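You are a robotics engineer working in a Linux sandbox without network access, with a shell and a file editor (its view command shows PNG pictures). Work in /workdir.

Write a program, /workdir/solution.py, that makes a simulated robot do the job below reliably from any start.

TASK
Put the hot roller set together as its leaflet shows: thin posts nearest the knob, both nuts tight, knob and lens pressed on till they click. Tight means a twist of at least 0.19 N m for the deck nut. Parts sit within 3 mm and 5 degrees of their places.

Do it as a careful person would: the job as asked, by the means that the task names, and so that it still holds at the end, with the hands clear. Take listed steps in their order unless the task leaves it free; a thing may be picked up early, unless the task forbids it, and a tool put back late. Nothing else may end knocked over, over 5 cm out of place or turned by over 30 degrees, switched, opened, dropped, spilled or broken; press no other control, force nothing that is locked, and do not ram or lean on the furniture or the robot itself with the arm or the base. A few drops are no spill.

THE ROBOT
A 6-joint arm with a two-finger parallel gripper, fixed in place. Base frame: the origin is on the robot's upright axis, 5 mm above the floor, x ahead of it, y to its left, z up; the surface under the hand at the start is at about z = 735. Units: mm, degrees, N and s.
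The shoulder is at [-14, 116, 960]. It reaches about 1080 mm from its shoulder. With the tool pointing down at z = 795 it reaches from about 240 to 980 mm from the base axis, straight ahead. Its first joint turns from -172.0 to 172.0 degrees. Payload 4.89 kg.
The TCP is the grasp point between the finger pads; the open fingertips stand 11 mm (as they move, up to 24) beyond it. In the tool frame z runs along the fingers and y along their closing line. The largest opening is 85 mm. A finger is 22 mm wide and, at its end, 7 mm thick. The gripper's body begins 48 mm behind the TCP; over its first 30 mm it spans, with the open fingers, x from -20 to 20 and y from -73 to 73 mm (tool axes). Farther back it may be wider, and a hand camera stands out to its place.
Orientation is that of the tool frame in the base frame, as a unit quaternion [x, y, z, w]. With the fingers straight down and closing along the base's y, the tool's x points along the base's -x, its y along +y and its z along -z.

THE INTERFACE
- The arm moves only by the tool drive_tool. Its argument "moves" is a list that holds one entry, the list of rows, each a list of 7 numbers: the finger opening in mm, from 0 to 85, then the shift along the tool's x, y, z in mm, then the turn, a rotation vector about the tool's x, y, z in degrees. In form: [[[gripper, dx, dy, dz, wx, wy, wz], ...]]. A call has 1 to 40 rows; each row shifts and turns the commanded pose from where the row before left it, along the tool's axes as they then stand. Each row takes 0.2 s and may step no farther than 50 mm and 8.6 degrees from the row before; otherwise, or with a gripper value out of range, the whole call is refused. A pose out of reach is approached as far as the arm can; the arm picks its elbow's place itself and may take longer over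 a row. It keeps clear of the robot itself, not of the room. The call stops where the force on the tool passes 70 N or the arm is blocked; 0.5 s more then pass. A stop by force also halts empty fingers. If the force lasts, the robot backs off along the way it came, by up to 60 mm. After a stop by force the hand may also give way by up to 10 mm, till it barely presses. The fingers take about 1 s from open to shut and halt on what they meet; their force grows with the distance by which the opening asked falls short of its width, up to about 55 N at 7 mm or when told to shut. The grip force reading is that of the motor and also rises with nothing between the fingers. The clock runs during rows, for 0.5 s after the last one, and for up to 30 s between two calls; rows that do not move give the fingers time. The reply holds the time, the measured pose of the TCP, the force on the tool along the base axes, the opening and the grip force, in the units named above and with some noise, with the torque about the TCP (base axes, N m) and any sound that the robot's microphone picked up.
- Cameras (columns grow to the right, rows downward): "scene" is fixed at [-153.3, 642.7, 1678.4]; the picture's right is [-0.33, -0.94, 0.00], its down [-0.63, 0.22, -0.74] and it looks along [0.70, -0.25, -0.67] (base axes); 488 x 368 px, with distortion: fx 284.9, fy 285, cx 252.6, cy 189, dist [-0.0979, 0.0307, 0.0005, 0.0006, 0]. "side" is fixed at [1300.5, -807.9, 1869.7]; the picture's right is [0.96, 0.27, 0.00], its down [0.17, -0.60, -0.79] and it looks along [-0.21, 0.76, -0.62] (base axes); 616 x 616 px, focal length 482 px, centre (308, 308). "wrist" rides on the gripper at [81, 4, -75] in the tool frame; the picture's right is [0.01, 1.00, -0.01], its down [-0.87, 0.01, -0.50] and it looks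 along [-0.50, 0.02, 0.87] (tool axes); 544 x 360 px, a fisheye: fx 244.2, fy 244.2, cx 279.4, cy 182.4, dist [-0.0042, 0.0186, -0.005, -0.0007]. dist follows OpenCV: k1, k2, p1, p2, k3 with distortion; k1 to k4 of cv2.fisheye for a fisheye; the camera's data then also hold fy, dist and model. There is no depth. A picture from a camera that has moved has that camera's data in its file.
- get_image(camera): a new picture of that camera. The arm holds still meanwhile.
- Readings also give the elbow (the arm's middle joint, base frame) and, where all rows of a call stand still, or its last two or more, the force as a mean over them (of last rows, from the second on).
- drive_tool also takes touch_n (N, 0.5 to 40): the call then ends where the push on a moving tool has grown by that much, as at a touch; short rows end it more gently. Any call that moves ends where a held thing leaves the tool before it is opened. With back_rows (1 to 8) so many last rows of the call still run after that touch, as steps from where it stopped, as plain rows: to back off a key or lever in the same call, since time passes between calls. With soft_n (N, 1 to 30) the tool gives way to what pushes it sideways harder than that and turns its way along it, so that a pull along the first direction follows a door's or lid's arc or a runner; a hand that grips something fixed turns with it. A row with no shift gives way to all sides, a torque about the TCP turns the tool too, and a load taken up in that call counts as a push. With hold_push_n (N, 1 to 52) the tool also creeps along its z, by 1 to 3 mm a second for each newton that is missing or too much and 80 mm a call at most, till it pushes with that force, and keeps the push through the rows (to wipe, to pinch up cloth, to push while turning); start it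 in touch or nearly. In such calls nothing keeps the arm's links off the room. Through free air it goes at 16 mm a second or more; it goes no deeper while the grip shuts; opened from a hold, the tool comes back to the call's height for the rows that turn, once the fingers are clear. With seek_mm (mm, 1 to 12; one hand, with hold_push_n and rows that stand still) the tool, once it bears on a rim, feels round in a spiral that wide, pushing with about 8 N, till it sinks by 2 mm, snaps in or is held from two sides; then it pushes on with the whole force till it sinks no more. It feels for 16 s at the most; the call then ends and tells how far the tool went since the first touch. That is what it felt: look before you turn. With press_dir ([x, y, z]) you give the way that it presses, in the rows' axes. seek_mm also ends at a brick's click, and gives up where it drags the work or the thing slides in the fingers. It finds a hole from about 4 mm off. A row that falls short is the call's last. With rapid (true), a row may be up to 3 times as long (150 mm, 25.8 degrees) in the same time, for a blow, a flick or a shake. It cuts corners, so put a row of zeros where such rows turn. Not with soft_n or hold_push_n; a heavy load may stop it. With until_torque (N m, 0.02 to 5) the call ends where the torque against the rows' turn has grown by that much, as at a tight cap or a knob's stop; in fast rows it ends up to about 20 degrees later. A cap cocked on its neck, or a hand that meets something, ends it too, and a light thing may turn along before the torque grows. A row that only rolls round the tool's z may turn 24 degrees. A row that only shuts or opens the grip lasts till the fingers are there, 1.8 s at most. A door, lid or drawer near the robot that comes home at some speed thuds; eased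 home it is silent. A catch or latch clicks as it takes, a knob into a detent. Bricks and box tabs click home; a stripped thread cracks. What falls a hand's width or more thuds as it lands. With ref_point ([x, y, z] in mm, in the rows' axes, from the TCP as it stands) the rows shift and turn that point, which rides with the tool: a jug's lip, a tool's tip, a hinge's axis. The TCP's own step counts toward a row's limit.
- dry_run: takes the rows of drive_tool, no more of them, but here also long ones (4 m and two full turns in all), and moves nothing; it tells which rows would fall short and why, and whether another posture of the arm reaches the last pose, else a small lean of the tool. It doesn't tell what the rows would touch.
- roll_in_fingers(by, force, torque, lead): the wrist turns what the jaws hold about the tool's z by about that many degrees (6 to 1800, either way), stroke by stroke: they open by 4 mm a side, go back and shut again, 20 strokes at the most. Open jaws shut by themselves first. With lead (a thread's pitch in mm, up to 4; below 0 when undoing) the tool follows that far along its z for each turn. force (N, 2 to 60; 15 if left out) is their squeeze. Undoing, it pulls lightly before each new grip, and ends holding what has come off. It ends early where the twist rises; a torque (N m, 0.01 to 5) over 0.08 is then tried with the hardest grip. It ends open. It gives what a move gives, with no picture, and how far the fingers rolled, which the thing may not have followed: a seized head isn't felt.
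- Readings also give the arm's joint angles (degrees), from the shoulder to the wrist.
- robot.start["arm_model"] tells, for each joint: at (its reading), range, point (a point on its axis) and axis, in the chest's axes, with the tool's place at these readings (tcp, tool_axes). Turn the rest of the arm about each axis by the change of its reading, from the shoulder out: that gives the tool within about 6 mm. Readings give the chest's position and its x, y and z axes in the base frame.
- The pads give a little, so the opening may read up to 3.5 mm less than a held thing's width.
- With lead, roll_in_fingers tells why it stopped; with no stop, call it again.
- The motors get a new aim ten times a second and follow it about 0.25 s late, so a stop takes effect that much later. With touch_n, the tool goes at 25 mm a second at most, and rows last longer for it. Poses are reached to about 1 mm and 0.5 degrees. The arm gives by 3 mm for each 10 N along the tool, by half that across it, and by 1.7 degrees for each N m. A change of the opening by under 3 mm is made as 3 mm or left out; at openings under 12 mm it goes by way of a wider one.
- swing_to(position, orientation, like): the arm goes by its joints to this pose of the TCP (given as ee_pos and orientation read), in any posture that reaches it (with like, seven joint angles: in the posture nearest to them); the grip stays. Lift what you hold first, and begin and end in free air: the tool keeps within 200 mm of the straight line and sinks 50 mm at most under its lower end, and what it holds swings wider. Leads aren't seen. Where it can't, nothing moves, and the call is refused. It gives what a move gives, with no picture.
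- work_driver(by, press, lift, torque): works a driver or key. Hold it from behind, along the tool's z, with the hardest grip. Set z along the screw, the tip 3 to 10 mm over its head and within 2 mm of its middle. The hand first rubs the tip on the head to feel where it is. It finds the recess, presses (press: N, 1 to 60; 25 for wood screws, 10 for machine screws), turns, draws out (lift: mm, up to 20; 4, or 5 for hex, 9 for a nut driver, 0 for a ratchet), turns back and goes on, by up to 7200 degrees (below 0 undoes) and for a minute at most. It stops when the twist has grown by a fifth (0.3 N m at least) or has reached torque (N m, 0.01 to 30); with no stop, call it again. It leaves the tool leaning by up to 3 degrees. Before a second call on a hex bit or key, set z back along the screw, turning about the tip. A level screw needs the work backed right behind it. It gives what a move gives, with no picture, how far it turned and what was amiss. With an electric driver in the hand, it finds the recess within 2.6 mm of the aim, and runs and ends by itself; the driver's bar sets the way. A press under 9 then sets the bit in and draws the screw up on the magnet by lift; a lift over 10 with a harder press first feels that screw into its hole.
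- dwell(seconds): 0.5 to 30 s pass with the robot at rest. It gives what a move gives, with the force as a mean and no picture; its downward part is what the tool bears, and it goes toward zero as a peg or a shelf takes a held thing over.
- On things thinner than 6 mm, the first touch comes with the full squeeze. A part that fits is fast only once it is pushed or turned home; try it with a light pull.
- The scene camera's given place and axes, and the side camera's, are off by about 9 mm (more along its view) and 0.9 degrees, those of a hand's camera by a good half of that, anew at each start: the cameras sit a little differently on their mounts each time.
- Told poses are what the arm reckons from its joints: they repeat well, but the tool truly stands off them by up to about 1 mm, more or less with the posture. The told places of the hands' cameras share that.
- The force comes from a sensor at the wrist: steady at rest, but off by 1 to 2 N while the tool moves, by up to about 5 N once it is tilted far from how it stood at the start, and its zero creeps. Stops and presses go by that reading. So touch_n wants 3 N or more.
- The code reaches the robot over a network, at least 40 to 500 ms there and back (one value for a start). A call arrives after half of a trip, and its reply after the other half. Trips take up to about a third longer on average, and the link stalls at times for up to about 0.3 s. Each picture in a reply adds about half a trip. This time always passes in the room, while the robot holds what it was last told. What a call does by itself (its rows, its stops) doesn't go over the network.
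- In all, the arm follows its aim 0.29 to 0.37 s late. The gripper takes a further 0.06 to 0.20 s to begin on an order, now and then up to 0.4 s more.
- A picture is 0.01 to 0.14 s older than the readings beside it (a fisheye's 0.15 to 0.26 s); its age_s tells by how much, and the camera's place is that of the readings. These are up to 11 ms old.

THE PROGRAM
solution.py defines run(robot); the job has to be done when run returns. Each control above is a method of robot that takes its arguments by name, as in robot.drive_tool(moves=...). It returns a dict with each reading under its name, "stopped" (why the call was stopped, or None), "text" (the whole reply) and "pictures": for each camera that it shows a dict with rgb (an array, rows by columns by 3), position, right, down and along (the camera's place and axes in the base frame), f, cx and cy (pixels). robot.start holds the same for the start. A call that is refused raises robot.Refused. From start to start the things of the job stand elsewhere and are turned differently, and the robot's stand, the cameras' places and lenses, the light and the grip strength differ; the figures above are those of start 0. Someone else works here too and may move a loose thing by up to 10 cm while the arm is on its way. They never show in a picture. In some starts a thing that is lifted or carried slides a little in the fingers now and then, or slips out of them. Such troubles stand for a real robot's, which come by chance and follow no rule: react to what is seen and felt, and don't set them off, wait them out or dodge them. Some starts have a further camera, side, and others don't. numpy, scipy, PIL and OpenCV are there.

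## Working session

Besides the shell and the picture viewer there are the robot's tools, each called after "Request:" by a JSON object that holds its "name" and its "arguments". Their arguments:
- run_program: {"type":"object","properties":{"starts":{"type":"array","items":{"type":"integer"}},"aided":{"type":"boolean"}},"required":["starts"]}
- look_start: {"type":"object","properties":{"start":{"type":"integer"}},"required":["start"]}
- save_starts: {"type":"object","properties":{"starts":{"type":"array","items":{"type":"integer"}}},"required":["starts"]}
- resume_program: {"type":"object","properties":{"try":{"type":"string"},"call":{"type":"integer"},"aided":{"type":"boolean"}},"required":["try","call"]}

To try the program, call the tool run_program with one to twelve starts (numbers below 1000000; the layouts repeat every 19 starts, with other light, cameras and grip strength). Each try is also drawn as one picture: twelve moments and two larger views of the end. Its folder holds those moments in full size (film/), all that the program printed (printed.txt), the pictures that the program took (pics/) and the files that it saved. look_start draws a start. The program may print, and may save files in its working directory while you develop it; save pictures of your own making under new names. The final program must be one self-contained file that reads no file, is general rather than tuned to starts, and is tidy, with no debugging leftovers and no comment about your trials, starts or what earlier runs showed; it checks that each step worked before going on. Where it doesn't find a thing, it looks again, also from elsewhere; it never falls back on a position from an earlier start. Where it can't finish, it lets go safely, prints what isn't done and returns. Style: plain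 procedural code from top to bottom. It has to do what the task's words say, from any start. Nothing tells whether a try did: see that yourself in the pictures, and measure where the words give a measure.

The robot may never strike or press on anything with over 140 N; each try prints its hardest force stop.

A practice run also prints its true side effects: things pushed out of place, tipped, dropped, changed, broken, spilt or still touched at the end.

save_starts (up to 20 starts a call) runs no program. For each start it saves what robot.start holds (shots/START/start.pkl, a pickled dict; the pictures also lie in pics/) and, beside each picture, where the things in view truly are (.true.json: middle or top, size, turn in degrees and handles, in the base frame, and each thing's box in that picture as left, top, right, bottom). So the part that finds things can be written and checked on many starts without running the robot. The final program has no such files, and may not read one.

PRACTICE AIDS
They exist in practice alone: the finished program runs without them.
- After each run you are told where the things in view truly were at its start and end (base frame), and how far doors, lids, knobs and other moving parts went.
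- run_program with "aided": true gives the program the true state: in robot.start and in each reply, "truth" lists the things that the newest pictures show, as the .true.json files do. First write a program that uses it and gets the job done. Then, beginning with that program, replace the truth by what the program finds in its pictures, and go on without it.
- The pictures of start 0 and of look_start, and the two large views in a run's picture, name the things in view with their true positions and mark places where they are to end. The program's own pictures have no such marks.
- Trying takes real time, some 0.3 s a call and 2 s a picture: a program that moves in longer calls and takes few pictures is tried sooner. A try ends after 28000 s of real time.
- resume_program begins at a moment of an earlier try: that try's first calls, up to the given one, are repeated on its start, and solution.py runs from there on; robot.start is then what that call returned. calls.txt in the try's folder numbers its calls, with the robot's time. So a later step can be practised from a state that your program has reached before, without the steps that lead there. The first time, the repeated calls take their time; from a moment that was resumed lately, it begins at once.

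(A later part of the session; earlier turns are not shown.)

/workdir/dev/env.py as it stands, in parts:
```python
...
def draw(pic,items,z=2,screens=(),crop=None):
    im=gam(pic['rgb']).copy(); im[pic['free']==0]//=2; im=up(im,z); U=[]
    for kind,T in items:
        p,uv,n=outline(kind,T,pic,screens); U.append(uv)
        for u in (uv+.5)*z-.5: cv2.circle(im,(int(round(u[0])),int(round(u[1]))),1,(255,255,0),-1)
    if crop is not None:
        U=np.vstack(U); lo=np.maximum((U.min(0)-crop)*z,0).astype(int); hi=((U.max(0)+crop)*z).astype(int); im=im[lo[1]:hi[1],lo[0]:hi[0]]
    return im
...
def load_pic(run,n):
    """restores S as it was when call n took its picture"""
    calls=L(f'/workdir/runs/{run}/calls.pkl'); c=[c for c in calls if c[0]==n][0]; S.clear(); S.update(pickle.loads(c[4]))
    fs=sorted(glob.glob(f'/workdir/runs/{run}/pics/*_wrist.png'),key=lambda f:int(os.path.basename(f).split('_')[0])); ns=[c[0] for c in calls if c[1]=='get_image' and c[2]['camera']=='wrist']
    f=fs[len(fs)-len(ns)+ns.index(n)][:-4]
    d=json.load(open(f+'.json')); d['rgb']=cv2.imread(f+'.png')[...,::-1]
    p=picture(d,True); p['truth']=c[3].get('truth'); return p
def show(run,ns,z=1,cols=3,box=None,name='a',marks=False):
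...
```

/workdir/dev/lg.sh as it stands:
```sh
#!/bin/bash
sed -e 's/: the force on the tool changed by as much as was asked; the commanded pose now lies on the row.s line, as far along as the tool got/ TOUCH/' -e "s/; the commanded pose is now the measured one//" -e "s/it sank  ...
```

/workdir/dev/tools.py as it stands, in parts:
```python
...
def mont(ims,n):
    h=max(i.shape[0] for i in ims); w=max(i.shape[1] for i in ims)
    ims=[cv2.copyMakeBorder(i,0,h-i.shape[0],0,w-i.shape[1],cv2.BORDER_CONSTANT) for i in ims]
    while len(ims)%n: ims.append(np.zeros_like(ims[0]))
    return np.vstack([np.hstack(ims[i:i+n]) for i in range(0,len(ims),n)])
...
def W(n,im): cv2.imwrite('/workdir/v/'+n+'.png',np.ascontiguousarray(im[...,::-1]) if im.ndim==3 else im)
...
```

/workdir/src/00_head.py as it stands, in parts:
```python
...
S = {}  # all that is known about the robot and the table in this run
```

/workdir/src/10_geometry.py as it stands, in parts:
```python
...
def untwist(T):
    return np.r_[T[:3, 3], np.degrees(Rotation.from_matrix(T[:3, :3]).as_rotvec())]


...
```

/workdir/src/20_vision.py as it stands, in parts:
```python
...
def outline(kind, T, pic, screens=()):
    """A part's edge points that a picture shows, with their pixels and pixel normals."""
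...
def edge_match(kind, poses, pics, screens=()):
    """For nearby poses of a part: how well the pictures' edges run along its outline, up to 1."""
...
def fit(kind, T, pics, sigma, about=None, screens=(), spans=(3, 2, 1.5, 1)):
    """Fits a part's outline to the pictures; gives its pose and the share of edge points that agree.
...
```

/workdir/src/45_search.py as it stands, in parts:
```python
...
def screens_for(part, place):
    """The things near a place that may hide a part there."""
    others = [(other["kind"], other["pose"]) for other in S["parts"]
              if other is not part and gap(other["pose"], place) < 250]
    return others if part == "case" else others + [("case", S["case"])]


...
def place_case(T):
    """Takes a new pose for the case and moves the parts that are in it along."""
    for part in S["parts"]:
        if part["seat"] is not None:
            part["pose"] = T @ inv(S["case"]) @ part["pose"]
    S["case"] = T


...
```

```bash
cd /workdir && for r in 010_start11 010_start12 010_start4 010_start6 010_start7 010_start8 012_start13 012_start14 012_start15 012_start16 012_start18; do echo $r; bash dev/lg.sh $r | awk '/plan nut/{f=1} /INSPECT nut/{if(f)print; f=0} f' | grep -E "touch |pushed|sought|INSPECT|plan" | grep -v '>' | cut -c1-150; bash dev/lg.sh $r | grep calibrated | cut -c1-60; done
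```

```text
010_start11
[23 45s] calibrated 5 0.366 0.982 758.278 [ 0.54 25.67 -7.63
010_start12
[91 170s] plan nut 9.95 ([ 0. , 0. , 29.57, 68.88, -166.3 , -0. ]), ((25.84286729482057), 12, 0.0), (-104.0, 0, 32.0, (135)))
[104 193s] touch [ 0.55 0.26 11.23 0.09 0.07 -0.16]
[106 195s] pushed [ 0.55 0.26 11.23 0.09 0.07 -0.16]
[108 214s] sought [ 0.53 -1.6 11.13 0.32 -0.39 0. ]
[112 219s] touch [ 0.62 0.14 11.03 -0.14 0.07 -0.03]
[114 221s] pushed [ 0.48 0.28 11.03 -0.14 0.07 -0.03]
[116 240s] sought [ 1.45 -3.57 11.04 0.32 -0.04 -0.03]
[120 244s] touch [ 0.53 -0.19 11.33 -0.14 -0.28 -0.02]
[122 247s] pushed [ 0.53 -0.19 11.33 -0.14 -0.28 -0.02]
[124 265s] sought [-0.42 5.58 10.93 -0.02 -0.39 -0.19]
[128 270s] touch [ 0.7 -0.01 11.23 -0.14 -0.28 -0.22]
[130 273s] pushed [ 0.69 -0.02 11.23 -0.14 -0.28 0.26]
[132 291s] sought [ 3.24 1.44 11.13 -0.14 -0.05 0.26]
[196 444s] plan nut 9.882 ([ 0. , 0. , 29.57, 23.49, -178.46, -0. ]), ((25.84286729482057), 12, 0.0), (104.0, 0, 32.0, (345)))
[209 466s] touch [ 0.16 -0.49 6.85 -0.01 -0.11 -0.02]
[276 613s] plan large roller 6.11 ([ 0. , 0. , 55.55, 46.59, 173.87, 0. ]), ((32.542869926811086), 12, 0.0), (-54.0, 54.0, 32.0, (150)))
[289 634s] touch [ 0.6 -0.51 41.75 -0.04 -0.23 -0.15]
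[291 636s] pushed [ 1.14 -0.23 39.06 -0.03 -0.72 -0.04]
[293 659s] sought [-1.99 1.83 -0.16 0.29 0.09 0.32]
[297 665s] plan large roller 6.414 ([ 0. , 0. , 55.55, 23.49, 178.46, 0. ]), ((32.542869926811086), 12, 0.0), (0.0, 54.0, 32.0, (60)))
[310 685s] touch [-0.45 -0.32 45.48 -0.19 0.28 0.14]
[312 688s] pushed [-0.35 -0.49 45.38 -0.19 0.28 0.14]
[314 697s] sought [-3.49 -2.03 3.16 -1.07 -4.02 0.28]
[318 702s] touch [ 0.5 0.31 46.04 0. -0.31 -0.45]
[320 705s] pushed [ 0.72 0.33 45.94 0. -0.31 -0.45]
[322 715s] sought [-3.53 -3.25 3.54 -1.03 -3.48 0.12]
[326 721s] touch [ 0.58 0.17 27.78 -0.31 -0.24 -0.17]
[328 723s] pushed [ 0.53 -0.02 26.57 -0.41 -0.37 -0.16]
[330 733s] sought [-0.92 0.9 3.73 0.43 -1.52 -0.58]
[334 739s] touch [ 0.66 -0.12 25.41 -0.13 -0.48 0.1 ]
[336 741s] pushed [ 0.25 0.17 22.01 -0.1 -0.59 0.2 ]
[338 748s] sought [-0.62 0.05 4.17 -0.63 -1.12 -0.24]
[342 753s] plan large roller 6.35 ([ 0. , 0. , 55.55, 68.88, 166.3 , 0. ]), ((32.542869926811086), 12, 0.0), (54.0, 54.0, 32.0, (90)))
[355 775s] touch [ 0.44 -0.6 27.12 -0.1 -0.23 0.05]
[357 778s] pushed [ 0.41 -0.34 25.21 -0.46 -0.21 0.07]
[359 783s] sought [-0.25 0.37 19.94 0.31 -0.15 0.04]
[363 788s] touch [ 0.82 -0.42 23.55 -0.31 -0.87 -0.02]
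[365 791s] pushed [ 0.23 -0.29 20.36 -0.27 -0.76 -0.12]
[367 797s] sought [-0.56 -0.38 3.91 -1.96 -0.7 0.21]
[371 803s] touch [ 0.96 -0.47 23.23 -0.02 -0.48 -0.27]
[373 806s] pushed [ 0.42 -0.32 21.02 -0.17 -0.54 -0.27]
[375 812s] sought [-1.28 0.79 3.63 -0.23 -0.16 0.22]
[379 818s] touch [ 0.57 0.1 22.97 0.08 -0.17 -0.22]
[381 820s] pushed [ 0.92 0.13 21.25 -0.11 -0.34 -0.22]
[383 827s] sought [ 0.86 -0.07 3.75 -1.19 -1.15 -0.26]
[387 832s] plan medium roller 6.069 ([ 0. , 0. , 56.01, 68.88, 166.3 , 0. ]), ((26.800010527962073), 12, 0.0), (-54.0, 0.0, 32.0, (135)))
[400 856s] touch [ 0.31 -0.63 0.17 -0.17 -0.09 -0.17]
[404 862s] plan medium roller 6.507 ([ 0. , 0. , 56.01, 68.88, 166.3 , 0. ]), ((26.800010527962073), 12, 0.0), (0.0, 0.0, 32.0, (90)))
[417 885s] touch [ 0.26 -0.48 0.57 -0.19 -0.52 0.17]
[421 891s] plan medium roller 6.417 ([ 0. , 0. , 56.01, 23.49, 178.46, 0. ]), ((26.800010527962073), 12, 0.0), (54.0, 0.0, 32.0, (60)))
[434 913s] touch [ 0.11 -0.83 0.3 0.14 0.15 0.3 ]
[438 919s] plan small roller 6.323 ([ 0. , 0. , 56.33, 90. , 155.88, 0. ]), ((21.05715112911306), 12, 0.0), (-54.0, -54.0, 32.0, (150)))
[451 940s] touch [ 0.47 0.2 43.85 -0.08 -0.23 0.05]
[453 943s] pushed [ 0.67 -0.14 43.75 -0.08 -0.23 0.05]
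[455 950s] sought [ 2.55 -1.48 0.68 -1.48 -1.46 0.04]
[459 956s] plan small roller 6.598 ([ 0. , 0. , 56.33, 90. , 155.88, 0. ]), ((21.05715112911306), 12, 0.0), (0.0, -54.0, 32.0, (120)))
[472 979s] touch [ 0.2 -0.52 41.54 -0.02 0.13 -0.06]
[474 982s] pushed [ 0.17 -0.64 41.25 -0.02 -0.03 -0.07]
[476 990s] sought [ 0.83 -0.92 0.65 -0.1 -0.12 0.04]
[480 996s] plan small roller 6.582 ([ 0. , 0. , 56.33, 46.59, 173.87, 0. ]), ((21.05715112911306), 12, 0.0), (54.0, -54.0, 32.0, (90)))
[493 1016s] touch [ 1.36 -0.51 40.19 -0.11 -0.37 0.26]
[495 1018s] pushed [ 1.35 -0.43 34.19 -0.13 -0.36 -0.47]
[497 1043s] sought [-4.13 -1.22 -0.51 0.57 0.06 -0.59]
[501 1049s] plan lens 15.318 ([ 0. , 0. , 27.13, 46.59, -173.87, -0. ]), ((14.931434437007441), 12, 0.0), (-85.0, -118.0, 28.5, (60)))
[514 1071s] touch [0.49 0.05 9.24 0.1 0.13 0.07]
[516 1074s] pushed [0.49 0.05 9.24 0.1 0.13 0.07]
[518 1080s] sought [ 2.21 2.97 3.13 0.05 -0.44 0.07]
[531 1100s] plan knob 12.03 ([ 0. , 0. , 27.65, 23.49, -178.46, -0. ]), ((24.502866768422468), 12, 0.0), (80.0, -118.0, 28.5, (60)))
[544 1121s] touch [ 0.14 0.48 9.97 -0.19 0.14 0.04]
[546 1124s] pushed [ 0.14 0.48 9.97 -0.19 0.14 0.04]
[548 1142s] sought [ 0.31 3.69 8.97 0.31 -0.14 -0.43]
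[552 1146s] touch [ 0.62 -0.13 9.01 0.01 0.07 0.11]
[554 1149s] pushed [ 0.62 -0.13 9.01 0.01 0.07 0.11]
[556 1162s] sought [-5.5 -3.44 6.3 -1.2 -0.58 0.14]
[560 1166s] touch [ 0.06 -0.38 8.88 -0.22 -0.03 -0.21]
[562 1169s] pushed [ 0.06 -0.38 8.88 -0.22 -0.03 -0.21]
[564 1181s] sought [-4.28 -3.46 6.96 -0.34 -0.59 0.15]
[568 1186s] touch [-0.41 -0.54 7.16 -0.12 0.04 0.1 ]
[570 1188s] pushed [-0.41 -0.54 7.16 -0.12 0.04 0.1 ]
[572 1198s] sought [-3.1 -1.97 5.55 -0.55 -0.4 0.24]
[585 1218s] plan lid 5.628 ([ 0. , 0. , 96.27, 127.28, 127.28, 0. ]), ((27.18286782121867), 12, 0.0), (0, 0, 32.0, (180)))
[598 1242s] touch [-0.84 0.51 -0.26 -0.01 0.15 0.13]
[23 44s] calibrated 5 0.721 0.957 738.359 [ 1.6 4.41 -6.02 0
010_start4
[91 163s] plan nut 9.267 ([ 0. , 0. , 30.02, 23.49, -178.46, -0. ]), ((27.156532047198915), 12, 0.0), (-104.0, 0, 32.0, (150)))
[104 185s] touch [ 0.04 0.19 7.49 0.26 -0.12 -0.05]
[159 308s] plan nut 9.117 ([ 0. , 0. , 30.02, 23.49, -178.46, -0. ]), ((27.156532047198915), 12, 0.0), (104.0, 0, 32.0, (0)))
[172 331s] touch [ 0.16 0.02 7.31 -0.21 -0.26 0.06]
[226 456s] plan large roller 6.038 ([ 0. , 0. , 57.63, 46.59, 173.87, 0. ]), ((34.19711442980604), 12, 0.0), (-54.0, 54.0, 32.0, (90)))
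[239 477s] touch [ 0.9 -0.16 27.93 -0.15 -0.28 0.05]
[241 479s] pushed [ 0.3 0.14 25.54 -0.02 -0.2 0.04]
[243 486s] sought [-1.93 0.75 2.75 -0.5 0.27 0.07]
[247 492s] touch [ 0.49 -0.09 25.13 -0.15 -0.38 0.11]
[249 494s] pushed [ 0.12 -0.01 21.44 -0.04 -0.41 0.1 ]
[251 499s] sought [-1.07 0. 3.35 -0.5 0.17 0.04]
[255 505s] touch [ 0.78 -0.41 24.18 0.13 -0.19 -0.07]
[257 508s] pushed [ 0.98 -0.24 21.87 0.1 -0.31 -0.04]
[259 513s] sought [ 0.86 -0.37 3.62 -0.29 -1.04 0.07]
[263 519s] touch [ 0.57 0.12 23. -0.21 -0.25 0.07]
[265 521s] pushed [ 0.63 0.22 20.6 -0.32 -0.22 0.08]
[267 527s] sought [-0.18 0.76 3.8 -0.21 -0.25 0.07]
[271 532s] plan large roller 6.169 ([ 0. , 0. , 57.63, 46.59, 173.87, 0. ]), ((34.19711442980604), 12, 0.0), (0.0, 54.0, 32.0, (75)))
[284 553s] touch [ 1.21 -0.7 28.85 -0.4 -0.35 -0.06]
[286 556s] pushed [ 0.9 -0.54 27.55 -0.3 -0.48 -0.02]
[288 564s] sought [-0.02 0.07 23.16 0.49 -0.67 -0.1 ]
[292 570s] touch [ 0.81 -0.13 28.36 -0.22 -0.29 0.02]
[294 572s] pushed [ 0.96 -0.11 27.65 -0.15 -0.64 -0.1 ]
[296 584s] sought [ 0.02 -0.58 19.43 0.09 -1.45 -0.75]
[300 589s] touch [ 0.94 -0.27 28.21 -0.12 -0.4 0.42]
[302 592s] pushed [ 1.09 -0.27 27.71 -0.04 -0.51 -0.1 ]
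[304 599s] sought [ 0.82 -0.05 22.49 0.3 -1.81 -0.17]
[308 604s] touch [ 0.74 -0.39 27.91 -0.32 -0.41 0.3 ]
[310 607s] pushed [ 0.78 -0.22 27.11 -0.34 -0.51 0.15]
[312 614s] sought [ 0.26 -0.16 22.88 -0.43 -1.43 0.06]
[316 619s] plan large roller 6.119 ([ 0. , 0. , 57.63, 90. , 155.88, 0. ]), ((34.19711442980604), 12, 0.0), (54.0, 54.0, 32.0, (105)))
[329 641s] touch [ 0.18 -0.3 27.77 -0.22 0.18 -0.07]
[331 644s] pushed [ 0.03 -0.07 22.57 -0.22 0.18 -0.07]
[333 665s] sought [-1.74 1.96 1.18 0.25 -0.27 -1.13]
[337 672s] plan medium roller 5.944 ([ 0. , 0. , 58.15, 0. , 180. , 0. ]), ((28.162329530428508), 12, 0.0), (-54.0, 0.0, 32.0, (90)))
[350 691s] touch [-0.25 -0.46 44.21 0.03 0.04 -0.24]
[352 693s] pushed [ 0.66 -0.24 38.91 -0.2 -0.2 -0.35]
[354 718s] sought [ 1.76 0.75 -0.39 0.17 1.54 -1.62]
[358 724s] plan medium roller 6.361 ([ 0. , 0. , 58.15, 68.88, 166.3 , 0. ]), ((28.162329530428508), 12, 0.0), (0.0, 0.0, 32.0, (90)))
[371 744s] touch [ 0.81 -1.26 43.7 -0.31 -0.17 -0.38]
[373 747s] pushed [ 1.08 -0.68 37.6 -0.35 -0.28 -0.28]
[375 759s] sought [-0.56 -0.46 1.2 -0.05 -1.13 -0.25]
[379 764s] plan medium roller 6.333 ([ 0. , 0. , 58.15, 68.88, 166.3 , 0. ]), ((28.162329530428508), 12, 0.0), (54.0, 0.0, 32.0, (90)))
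[392 785s] touch [ 0.14 0.23 46.29 0.21 -0.09 0.11]
[394 787s] pushed [ 0.46 -0.41 40.48 -0.23 -0.3 0.12]
[396 800s] sought [-0.23 -0.24 2.6 0.39 -0.28 0.1 ]
[400 806s] touch [ 0.3 -0.52 26.2 -0.16 -0.29 0.09]
[402 808s] pushed [ 0.81 -0.53 24.89 -0.41 -0.32 0.1 ]
[404 814s] sought [ 0.49 -0.09 3.35 -0.93 -0.97 -0.27]
[408 820s] touch [ 0.08 -0.26 27.91 -0.33 0.05 0.07]
[410 822s] pushed [ 0.24 -0.45 24.12 -0.22 0.01 0.06]
[412 828s] sought [-0.13 -0.17 3.8 -0.43 -0.15 -0.3 ]
[416 834s] touch [ 0.32 -0.4 24.46 -0.25 -0.16 -0.3 ]
[418 836s] pushed [ 0.14 0.05 21.77 -0.06 -0.12 0.16]
[420 842s] sought [-1.1 0.95 3.1 0.3 0.01 -0.37]
[424 847s] plan small roller 6.238 ([ 0. , 0. , 58.52, 46.59, 173.87, 0. ]), ((22.12754463105097), 12, 0.0), (-54.0, -54.0, 32.0, (120)))
[437 866s] touch [-0.21 -0.87 45.54 -0.5 -0.05 -0.1 ]
[439 869s] pushed [ 0.77 -0.97 43.14 -0.35 -0.25 -0.11]
[441 877s] sought [ 1.14 -0.39 0.03 0.33 0.29 0.11]
[445 882s] plan small roller 6.502 ([ 0. , 0. , 58.52, 68.88, 166.3 , 0. ]), ((22.12754463105097), 12, 0.0), (0.0, -54.0, 32.0, (105)))
[458 904s] touch [ 0.9 -1.19 43.02 0.08 0.18 0.1 ]
[460 906s] pushed [ 1.05 -0.99 37.33 0.12 -0.23 0.09]
[462 929s] sought [-1.28 1. 1.43 1.15 0.52 -0.42]
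[466 934s] plan small roller 6.453 ([ 0. , 0. , 58.52, 68.88, 166.3 , 0. ]), ((22.12754463105097), 12, 0.0), (54.0, -54.0, 32.0, (105)))
[479 955s] touch [ 0.44 -0.59 43.84 -0.13 0.13 0.24]
[481 958s] pushed [ 0.64 -0.85 39.84 -0.08 -0.03 0.24]
[483 982s] sought [-0.17 -1.15 0.06 0.3 1.72 -0.35]
[487 988s] plan lens 13.999 ([ 0. , 0. , 27.51, 23.49, -178.46, -0. ]), ((15.690440738381596), 12, 0.0), (-85.0, -118.0, 28.5, (75)))
[500 1009s] touch [ 0.05 0.23 8. -0.22 -0.15 0.15]
[502 1011s] pushed [ 0.24 0.3 2.2 -0.22 -0.15 0.15]
[515 1031s] plan knob 10.977 ([ 0. , 0. , 28.11, 23.49, -178.46, -0. ]), ((25.748415570677494), 12, 0.0), (80.0, -118.0, 28.5, (60)))
[528 1051s] touch [ 0.17 0.31 9.35 -0.03 0.33 -0.16]
[530 1054s] pushed [ 0.14 0.17 9.25 -0.03 0.33 -0.16]
[532 1058s] sought [-1.62 -0.73 1.54 -0.18 0.39 -0.16]
[545 1078s] plan lid 11.261 ([ 0. , 1.93, 100.22, 123.13, 123.13, -8.61]), ((28.56464852372034), 12, 5.666666666666666), (0, 0, 32.0, (180)))
[558 1102s] touch [ 0.44 -0.52 -2.52 -0.15 -0.03 0.01]
[23 42s] calibrated 5 0.781 1.006 746.237 [-4.24 3.72 -9.76 
010_start6
[91 183s] plan nut 9.176 ([ 0. , 0. , 30.04, 68.88, -166.3 , -0. ]), ((27.21085910994523), 12, 0.0), (-104.0, 0, 32.0, (120)))
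[104 208s] touch [-0.41 0.29 9.42 0.25 -0.13 -0.35]
[106 211s] pushed [-0.32 0.34 9.32 0.25 -0.13 -0.35]
[108 217s] sought [ 0.46 0.17 11.72 0.28 -0.6 -0.19]
[112 223s] touch [-0.05 0.21 9.17 -0.12 0.06 0.22]
[114 226s] pushed [-0.05 0.21 9.17 -0.12 0.06 0.22]
[116 231s] sought [-1.14 0.39 10.67 -0.16 -0.17 0.22]
[120 236s] touch [ 0.1 0.64 8.84 0. -0.21 -0.04]
[122 239s] pushed [ 0.1 0.64 8.84 0. -0.21 -0.04]
[124 246s] sought [-0.28 0.58 10.45 0.04 -0.68 -0.11]
[128 251s] touch [ 0.18 0.24 8.59 0.08 0.13 -0.24]
[130 254s] pushed [ 0.18 0.24 8.59 0.08 0.13 -0.24]
[132 261s] sought [ 0.33 -0. 10.49 0.12 -0.34 -0.31]
[197 425s] plan nut 9.144 ([ 0. , 0. , 30.04, 90. , -155.88, -0. ]), ((27.21085910994523), 12, 0.0), (104.0, 0, 32.0, (315)))
[210 450s] touch [-0.04 0.18 17.2 0.15 -0.07 -0.12]
[212 453s] pushed [ 0.09 -0.51 9.5 0.15 -0.07 -0.12]
[214 471s] sought [ 8.04 -6.5 8.9 -0.25 -1.04 -1.21]
[218 477s] touch [ 0.4 3.2 9.36 0.39 0.53 -0.19]
[220 480s] pushed [ 0.43 3.22 9.26 0.47 0.28 -0.19]
[222 486s] sought [ 0.24 3.7 9.26 0.47 0.28 -0.19]
[226 491s] touch [ 0.78 1.6 15.73 0.14 0.34 0.31]
[228 494s] pushed [0.95 2.27 9.13 0.22 0.2 0.06]
[230 500s] sought [ 0.8 2.33 9.23 -0. 0.24 0.17]
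[234 506s] touch [ 0.56 2.05 17.3 0.32 0.34 -0.04]
[236 509s] pushed [ 0.75 2.79 11.3 0.27 0.7 -0.16]
[238 527s] sought [ 1.88 1.74 9.79 0.29 0.2 -0.76]
[299 685s] plan large roller 5.995 ([ 0. , 0. , 57.71, 23.49, -178.46, -0. ]), ((34.2655262865977), 12, 0.0), (-54.0, 54.0, 32.0, (105)))
[312 710s] touch [-0.14 -0.68 -3.31 -0.21 -0.07 0. ]
[316 716s] plan large roller 6.12 ([ 0. , 0. , 57.71, 0. , 180. , 0. ]), ((34.2655262865977), 12, 0.0), (0.0, 54.0, 32.0, (45)))
[329 742s] touch [-0.36 -0.2 -3.57 0.02 0.35 -0.29]
[333 748s] plan large roller 6.073 ([ 0. , 0. , 57.71, 0. , 180. , 0. ]), ((34.2655262865977), 12, 0.0), (54.0, 54.0, 32.0, (45)))
[346 774s] touch [-0.1 -0.2 -3.06 0.05 -0.05 -0.06]
[350 780s] plan medium roller 5.914 ([ 0. , 0. , 58.24, 23.49, -178.46, -0. ]), ((28.21866870660987), 12, 0.0), (-54.0, 0.0, 32.0, (75)))
[363 803s] touch [ 0.96 0.3 24.09 0.27 -0.17 -0.2 ]
[365 806s] pushed [ 0.57 0.99 16.79 0.37 -0.52 -0.19]
[367 827s] sought [-1.51 -2.73 -4.72 0.06 0.64 -0.78]
[371 833s] plan medium roller 6.429 ([ 0. , 0. , 58.24, 23.49, -178.46, -0. ]), ((28.21866870660987), 12, 0.0), (0.0, 0.0, 32.0, (30)))
[384 855s] touch [-0.25 -0.18 46.11 0.2 0.08 0.03]
[386 858s] pushed [ 0.4 0.12 41.91 0.24 -0.03 0.03]
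[388 870s] sought [ 2.73 1.41 -3.9 -0.24 0.65 0.49]
[392 877s] plan medium roller 6.342 ([ 0. , 0. , 58.24, 23.49, -178.46, -0. ]), ((28.21866870660987), 12, 0.0), (54.0, 0.0, 32.0, (30)))
[405 901s] touch [-0.31 0.39 -2.31 0.26 -0.02 0. ]
[409 907s] plan small roller 6.2 ([ 0. , 0. , 58.61, 46.59, -173.87, -0. ]), ((22.17181112662204), 12, 0.0), (-54.0, -54.0, 32.0, (60)))
[422 931s] touch [ 0.12 -0.4 -3.31 -0.24 -0.39 0.06]
[426 937s] plan small roller 6.515 ([ 0. , 0. , 58.61, 46.59, -173.87, -0. ]), ((22.17181112662204), 12, 0.0), (0.0, -54.0, 32.0, (30)))
[439 959s] touch [ 0.19 -0.46 46.86 -0.38 0.07 0.14]
[441 962s] pushed [ 0.37 -0.15 46.86 -0.38 0.07 0.14]
[443 972s] sought [ 2.75 0.76 -2.66 2. -1.54 -0.01]
[447 978s] plan small roller 6.47 ([ 0. , 0. , 58.61, 0. , 180. , 0. ]), ((22.17181112662204), 12, 0.0), (54.0, -54.0, 32.0, (60)))
[460 1003s] touch [ 0.11 -0.17 -2.96 -0.19 0.22 0.21]
[464 1009s] plan lens 14.033 ([ 0. , 0. , 27.52, 90. , -155.88, -0. ]), ((15.721829707968354), 12, 0.0), (-85.0, -118.0, 28.5, (30)))
[477 1033s] touch [ 0.5 -0.26 8.36 -0.24 0.04 0.11]
[479 1036s] pushed [-0.44 -0.16 6.86 -0.24 0.04 0.11]
[481 1043s] sought [-0.47 -0.53 3.95 0.58 0.17 0.12]
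[494 1065s] plan knob 10.967 ([ 0. , 0. , 28.13, 68.88, -166.3 , -0. ]), ((25.799925674614737), 12, 0.0), (80.0, -118.0, 28.5, (30)))
[507 1087s] touch [ 0.38 -0.15 8.53 -0.1 -0.16 -0.2 ]
[509 1090s] pushed [ 0.12 -0.42 2.43 0.07 -0.18 -0.09]
[522 1112s] plan lid 11.07 ([ -1.93, 0. , 100.39, 0. , 172. , 0. ]), ((28.62179254527572), 12, 5.666666666666666), (0, 0, 32.0, (90)))
[535 1140s] touch [-0.59 1. -3.57 0.32 0.27 -0.03]
[23 48s] calibrated 5 0.704 1.008 733.043 [-5.17 -2.53 -1.59
010_start7
[91 174s] plan nut 8.831 ([ 0. , 0. , 30.22, 68.88, -166.3 , -0. ]), ((27.74080965938802), 12, 0.0), (-104.0, 0, 32.0, (120)))
[104 198s] touch [-0.12 -0.22 7.51 0.06 0.03 0.29]
[161 329s] plan nut 8.926 ([ 0. , 0. , 30.22, 109.58, -142.8 , -0. ]), ((27.74080965938802), 12, 0.0), (104.0, 0, 32.0, (300)))
[174 353s] touch [ 0.15 0.21 7.74 -0.01 -0.1 0.27]
[235 492s] plan large roller 5.886 ([ 0. , 0. , 58.55, 46.59, -173.87, -0. ]), ((34.93287142293306), 12, 0.0), (-54.0, 54.0, 32.0, (75)))
[248 513s] touch [-1.04 -0.46 47.4 -0.17 0.28 0.07]
[250 515s] pushed [-0.84 -0.28 47.31 -0.06 0.3 0.06]
[252 522s] sought [ 2.52 1.11 -0.21 1.01 -1.84 0.18]
[256 528s] plan large roller 6.182 ([ 0. , 0. , 58.55, 0. , 180. , 0. ]), ((34.93287142293306), 12, 0.0), (0.0, 54.0, 32.0, (135)))
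[269 549s] touch [ 0.73 -0.21 45.17 -0.05 -0.28 -0.18]
[271 551s] pushed [ 0.66 -0.2 37.67 -0.08 -0.12 -0.02]
[273 560s] sought [ 0.85 -0.3 1.68 0.13 -0.83 -0.09]
[277 566s] plan large roller 6.098 ([ 0. , 0. , 58.55, 23.49, 178.46, 0. ]), ((34.93287142293306), 12, 0.0), (54.0, 54.0, 32.0, (60)))
[290 588s] touch [ 0.61 -0.45 45.47 -0.02 0.14 -0.3 ]
[292 590s] pushed [ 1.28 -0.69 40.67 -0.18 -0.3 -0.3 ]
[294 603s] sought [ 2.42 0.7 0.17 -0.02 0.14 -0.3 ]
[298 609s] plan medium roller 5.957 ([ 0. , 0. , 59.1, 0. , 180. , 0. ]), ((28.76824705418017), 12, 0.0), (-54.0, 0.0, 32.0, (90)))
[311 629s] touch [ 1.03 -0.13 44.14 0.25 -0.16 -0.38]
[313 632s] pushed [ 1.09 -0.07 33.54 0.14 -0.14 -0.38]
[315 647s] sought [ 1.66 0.87 1.03 -0.4 0.1 -0.48]
[319 652s] plan medium roller 6.398 ([ 0. , 0. , 59.1, 0. , 180. , 0. ]), ((28.76824705418017), 12, 0.0), (0.0, 0.0, 32.0, (135)))
[332 676s] touch [-0.33 0.15 13.42 0.2 0.02 -0.08]
[334 678s] pushed [-0.39 0.05 13.32 0.11 0.09 -0.08]
[336 697s] sought [ 0.48 4.3 13.33 -0.31 0.1 -0.07]
[340 704s] touch [-0.46 0.34 13.86 -0.1 0.09 0.32]
[342 706s] pushed [-0.01 -0.13 13.86 -0.16 -0.01 0.32]
[344 725s] sought [ 0.29 4.34 13.56 -0.51 0.1 0.17]
[348 731s] touch [-0.2 0.39 14.84 0.27 -0. -0.09]
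[350 734s] pushed [-0.04 -0.24 14.85 0.05 -0.12 -0.08]
[352 752s] sought [-1.82 1.82 14.95 0.1 -0.44 -0.25]
[356 758s] touch [ 0.05 -0.17 15.22 0.17 0.22 0.3 ]
[358 761s] pushed [ 0.23 -0.37 15.14 -0.13 0. 0.15]
[360 779s] sought [-1.29 1.12 15.64 -0.19 -0.1 0.24]
[364 786s] plan medium roller 6.34 ([ 0. , 0. , 59.1, 0. , 180. , 0. ]), ((28.76824705418017), 12, 0.0), (54.0, 0.0, 32.0, (45)))
[377 807s] touch [-0.48 0.14 47.72 -0.08 -0.12 0.24]
[379 809s] pushed [-0.32 0.3 47.72 -0.08 -0.12 0.24]
[381 817s] sought [ 1.54 -0.41 1.43 -0.32 -1.43 0.13]
[385 823s] plan small roller 6.29 ([ 0. , 0. , 59.49, 0. , 180. , 0. ]), ((22.603622685427275), 12, 0.0), (-54.0, -54.0, 32.0, (90)))
[398 843s] touch [ 0.52 -0.11 45.61 0.25 -0.05 0. ]
[400 846s] pushed [ 1.63 0.16 44.21 -0.02 -0.22 -0.1 ]
[402 854s] sought [ 2.27 0.97 0.82 0.59 -1.18 -0.01]
[406 860s] plan small roller 6.527 ([ 0. , 0. , 59.49, 0. , 180. , 0. ]), ((22.603622685427275), 12, 0.0), (0.0, -54.0, 32.0, (120)))
[419 882s] touch [ 1.01 0.04 44.83 -0.18 -0.42 -0.08]
[421 884s] pushed [ 1.14 -0.14 40.23 0.23 -0.38 -0.09]
[423 909s] sought [ 1.45 1.23 0.03 0.31 1.26 -0.04]
[427 915s] plan small roller 6.525 ([ 0. , 0. , 59.49, 0. , 180. , 0. ]), ((22.603622685427275), 12, 0.0), (54.0, -54.0, 32.0, (60)))
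[440 936s] touch [ 0.55 -0.29 45.55 0.04 -0.1 0.19]
[442 938s] pushed [ 1.44 0.39 40.15 0.16 -0.33 0.18]
[444 964s] sought [ 0.61 -1.58 0.38 1.11 -1.32 -0.08]
[448 971s] plan lens 13.553 ([ 0. , 0. , 27.67, 90. , -155.88, -0. ]), ((16.028023358757522), 12, 0.0), (-85.0, -118.0, 28.5, (45)))
[461 992s] touch [ 0.02 0.17 2.97 -0.1 -0.1 -0.19]
[474 1013s] plan knob 10.64 ([ 0. , 0. , 28.32, 90. , -155.88, -0. ]), ((26.302397306679012), 12, 0.0), (80.0, -118.0, 28.5, (15)))
[487 1035s] touch [ 0.07 -0.4 8.87 -0.18 0.13 0.31]
[489 1037s] pushed [ 0.35 -0.36 3.17 0.01 0. 0.31]
[502 1058s] plan lid 11.082 ([ -1.92, 0. , 102.03, 0. , 172. , 0. ]), ((29.17922201209703), 12, 5.666666666666666), (0, 0, 32.0, (90)))
[515 1086s] touch [-0.96 -2.13 5.97 -0.41 0.19 -0.53]
[517 1089s] pushed [-1.41 -2.02 5.87 -0.52 0.21 -0.54]
[519 1101s] sought [-6.23 -3.56 3.34 -0.09 0.94 -1.13]
[523 1109s] touch [ 0.17 -0.33 8.27 0.17 -0.11 0.03]
[525 1112s] pushed [ 1.69 -0.58 5.36 0.04 -0.2 -0.09]
[527 1117s] sought [-0.41 -1.25 0.67 0.6 -0.31 -2.43]
[23 45s] calibrated 5 0.814 1.027 735.42 [ 1.27 -3.38 3.27 -
010_start8
[23 47s] calibrated 5 0.312 0.933 757.725 [ 1.85 -6.34 -33.1
012_start13
[23 46s] calibrated 5 0.823 1.029 746.254 [-2.4 -3.78 7.23 0
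012_start14
[23 47s] calibrated 5 0.854 0.941 743.936 [-5.62 -2.44 -5.35
012_start15
[23 48s] calibrated 5 0.825 1.002 744.705 [-9.14 0.65 15.81 
012_start16
[23 42s] calibrated 5 0.782 0.952 742.792 [ 4.04 -0.7 9.76 0
012_start18
[292 586s] plan nut 203 12.33 ((0.0), (13.0))
[319 643s] plan nut 99 13.197 ((0.0), (13.0))
[332 672s] touch -0.85
[336 678s] INSPECT nut 0.67 [-0.24 0.04 5.45] 0.4 ERR[325.94 79.01 35.03] truetilt 0
[23 42s] calibrated 5 0.799 0.924 749.089 [ 0.78 0.82 1.46 -
```

```bash
cd /workdir && for r in 010_start12 010_start6 010_start4 010_start7; do echo $r; bash dev/lg.sh $r | grep -i -E "tight|arc|INSPECT nut|held nut|stroke" | cut -c1-170 | head -24; done
```

```text
010_start12
[98 184s] held nut 0.73 [-0.63 -0.09 -0.06 0.01 0.09 -0.01] tilt 0.21 ERR[-188.76 83.73 111.32] truetilt 0
[100 186s] held nut 0.0 [-0. -0. -0. -0. 0. 0.] tilt 0.24 ERR[-110.34 -24.2 111.44] truetilt 0
[102 190s] held nut 0.0 [-0. 0. -0. -0. -0. -0.] tilt 0.2 ERR[ 30.05 -219.57 57.11] truetilt 0
[110 215s] held nut 0.0 [-0. 0. -0. -0. -0. 0.] tilt 0.28 ERR[ 29.78 -218.47 55.62] truetilt 0
[118 241s] held nut 0.0 [ 0. 0. -0. -0. 0. -0.] tilt 0.42 ERR[ 29.95 -216.76 57.11] truetilt 0
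[126 267s] held nut 0.0 [ 0. 0. 0. 0. -0. 0.] tilt 0.22 ERR[ 30.04 -216.88 56.81] truetilt 0
[132 291s] arc 145.0 1.848 70.085
[192 438s] TIGHTEN 0.0
[203 456s] held nut 0.82 [-0.14 -0.14 -0.36 0.02 -0.03 -0.01] tilt 0.13 ERR[ 0.41 -0.24 0.15] truetilt 0
[205 461s] held nut 0.47 [-0.32 -0.07 0.31 0.01 0.81 -0. ] tilt 0.76 ERR[ 0.32 -0.46 0.68] truetilt 0
[207 463s] held nut 0.51 [-0.29 -0.02 0.18 -0. 0.31 0. ] tilt 0.31 ERR[-0.2 -0.01 0.26] truetilt 1
[209 466s] arc 145.0 1.892 72.434
[272 607s] tight 0.39 -1.206
[272 607s] TIGHTEN 0.39
010_start6
[98 198s] held nut 0.81 [ 0.32 0.53 -0.35 -0.06 0.66 0.01] tilt 0.66 ERR[-0.13 -0.1 0.99] truetilt 0
[100 202s] held nut 0.64 [-0.14 0.13 0.09 -0.01 0.38 0.02] tilt 0.58 ERR[ 0.34 -0.6 0.13] truetilt 1
[102 204s] held nut 0.55 [-0.21 0.01 0.1 -0. 0.17 0. ] tilt 0.09 ERR[ 0.18 -0.54 0.12] truetilt 1
[110 219s] held nut 0.53 [-0.48 -0.01 0.16 -0. 0.62 0.01] tilt 0.46 ERR[ 0.36 0.83 -0.92] truetilt 0
[118 232s] held nut 0.54 [-0.31 0.05 0.04 -0.01 0.36 0. ] tilt 0.27 ERR[-0.19 0.59 -0.84] truetilt 0
[126 247s] held nut 0.58 [-0.29 0.01 0.07 -0.01 0.4 0.01] tilt 0.46 ERR[ 0.14 0.89 -0.05] truetilt 1
[132 261s] arc 145.0 2.683 88.322
[193 418s] tight 0.51 0.929
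[193 418s] TIGHTEN 0.51
[204 440s] held nut 0.83 [ 0.64 0.34 -0.38 -0.03 -0.42 -0.06] tilt 0.23 ERR[-294.49 219.92 84.56] truetilt 0
[206 444s] held nut 0.42 [ 0.23 0.05 0.39 -0.01 0.23 0. ] tilt 0.39 ERR[ 120.15 -171.74 83.48] truetilt 0
[208 447s] held nut 0.42 [-0.25 -0. 0.05 0. 0.17 -0. ] tilt 0.36 ERR[ 119.14 -171.87 26.51] truetilt 0
[216 473s] held nut 0.5 [ 0.14 -0.03 -0.16 0. -1.49 -0. ] tilt 1.06 ERR[ 117.64 -172.21 19.26] truetilt 3
[224 488s] held nut 0.52 [ 0.49 0.05 -0.05 -0. -1.45 -0.01] tilt 1.64 ERR[ 118.1 -170.7 25.31] truetilt 4
[232 502s] held nut 0.45 [ 0.67 0.04 -0.11 -0. -1.54 -0.01] tilt 1.6 ERR[ 117.76 -170.91 26.16] truetilt 5
[238 527s] arc 150.0 2.656 60.911
[295 678s] tight 0.58 0.419
[295 678s] TIGHTEN 0.58
010_start4
[98 176s] held nut 0.79 [-0.03 -0.01 -0.23 0. 0.05 -0. ] tilt 0.05 ERR[313.1 154.38 117.56] truetilt 0
[100 179s] held nut 0.63 [-0.25 -0.02 -0.04 -0. 0.52 0. ] tilt 0.47 ERR[ 360.36 -121.04 116.11] truetilt 0
[102 181s] held nut 0.6 [-0.03 -0.04 -0. -0. 0.14 0.01] tilt 0.28 ERR[ 359.91 -120.21 60.17] truetilt 0
[104 185s] arc 145.0 2.637 86.797
[155 303s] tight 0.37 -0.058
[155 303s] TIGHTEN 0.37
[166 322s] held nut 0.7 [-0.17 -0.23 -0.23 0.02 0.02 0. ] tilt 0.06 ERR[-0.72 -0.52 0.85] truetilt 0
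[168 326s] held nut 0.45 [-0.12 -0.05 0.13 0. 0.4 0. ] tilt 0.21 ERR[ 0.11 -0.09 1. ] truetilt 0
[170 328s] held nut 0.47 [-0.17 -0.03 0.1 0.01 0.13 0. ] tilt 0.34 ERR[-0.02 -0.4 0.8 ] truetilt 0
[172 331s] arc 150.0 2.421 61.181
[222 451s] tight 0.42 0.017
[222 451s] TIGHTEN 0.42
010_start7
[98 189s] held nut 0.69 [-0.1 -0.3 -0.23 0.02 0.11 0.06] tilt 0.04 ERR[366.82 92.75 118.57] truetilt 0
[100 192s] held nut 0.64 [-0.2 -0.01 0.02 0.01 0.11 0. ] tilt 0.36 ERR[385.97 -15.83 119.71] truetilt 0
[102 194s] held nut 0.62 [-0.01 -0.04 0.02 0. 0.01 0.01] tilt 0.25 ERR[386.37 -15.57 60.06] truetilt 0
[104 198s] arc 145.0 2.516 85.303
[157 323s] tight 0.41 -0.046
[157 323s] TIGHTEN 0.41
[168 342s] held nut 0.73 [-0.15 0.04 -0.2 -0.01 -0.1 0. ] tilt 0.12 ERR[-0.84 -0.47 0.37] truetilt 0
[170 347s] held nut 0.43 [ 0.12 0.03 0.18 -0. -0.2 -0. ] tilt 0.14 ERR[-0.74 0.52 -0.51] truetilt 0
[172 349s] held nut 0.46 [-0.16 0.1 0.11 -0.01 -0.08 0. ] tilt 0.49 ERR[-0.23 0.3 -0.06] truetilt 0
[174 353s] arc 145.0 2.644 56.14
[231 486s] tight 0.53 0.186
[231 486s] TIGHTEN 0.53
```

```bash
cd /workdir && cat > /tmp/a.py <<'E'
exec(open('/workdir/dev/env.py').read())
show('012_start17',[276,278,286,294],z=2,cols=2,box=(130,60,430,300))
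E
python3 /tmp/a.py; ls runs/010_start6 runs/012_start17; cat runs/012_start17/printed.txt | tail -30 | cut -c1-300
```

```text
runs/010_start6:
calls.pkl
calls.txt
ck_survey.pkl
film
film.png
log.txt
pics
printed.txt
solution.py

runs/012_start17:
calls.pkl
calls.txt
film
film.png
log.txt
pics
printed.txt
solution.py
Looking again: the lens slipped.
Looking again: the knob slipped.
Looking again: the medium heater slipped.
Looking again: the nut slipped.
Looking again: the nut did not go into its place.
Looking again: the nut did not go into its place.
Looking again: the nut did not go into its place.
Looking again: the nut did not go into its place.
Looking again: the nut did not go into its place.
Looking again: the nut did not go into its place.
Looking again: the nut did not go into its place.
Looking again: the nut did not go into its place.
Stopped: gave up on the nut.
Not done: nut, large roller, medium roller, small roller, lid.
```

```bash
cd /workdir && cat > /tmp/a.py <<'E'
exec(open('/workdir/dev/env.py').read())
ims=[]
for n in (278,324,326,334):
    p=load_pic('012_start17',n)
    if n==278: C=S['case']
    S['held']['pose']=p['tool']@S['in_hand']
    place_case(C)
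    sc=screens_for('case',C)
    for sg,sp in (((8,8,0,0,0,5),(4,3,2,1.5,1)),((.5,.5,0,0,0,.2),(1.5,1)),((.01,.01,0,0,0,.01),(1,))):
        T,a=fit('case',C,[p],sg,screens=sc,spans=sp); print(n,untwist(inv(C)@T),round(a,2),round(edge_match('case',[T],[p],sc)[0],2),len(outline('case',T,p,sc)[0]))
    ims.append(draw(p,[('case',C)],2,sc))
W('a',mont(ims[:2],1))
E
python3 /tmp/a.py
```

```text
278 [-0.42  0.13  0.    0.    0.    0.08] 0.98 0.81 102
278 [-0.29  0.09  0.    0.    0.    0.03] 0.98 0.8 102
278 [-0.  0.  0.  0.  0. -0.] 0.98 0.8 101
324 [ 3.41 -0.35  0.    0.    0.    0.41] 0.74 0.77 160
324 [ 0.5  -0.33  0.    0.    0.    0.28] 0.73 0.74 157
324 [ 0. -0.  0.  0.  0.  0.] 0.54 0.72 157
326 [ 0.25 -0.25  0.    0.    0.    0.44] 1.0 0.74 138
326 [ 0.26 -0.29  0.    0.    0.    0.33] 1.0 0.74 138
326 [ 0. -0.  0.  0.  0.  0.] 0.73 0.72 137
334 [ 0.72 -0.55  0.    0.    0.    0.52] 1.0 0.75 139
334 [ 0.7  -0.54  0.    0.    0.    0.43] 1.0 0.75 139
334 [ 0. -0.  0.  0.  0.  0.] 0.52 0.66 139
```

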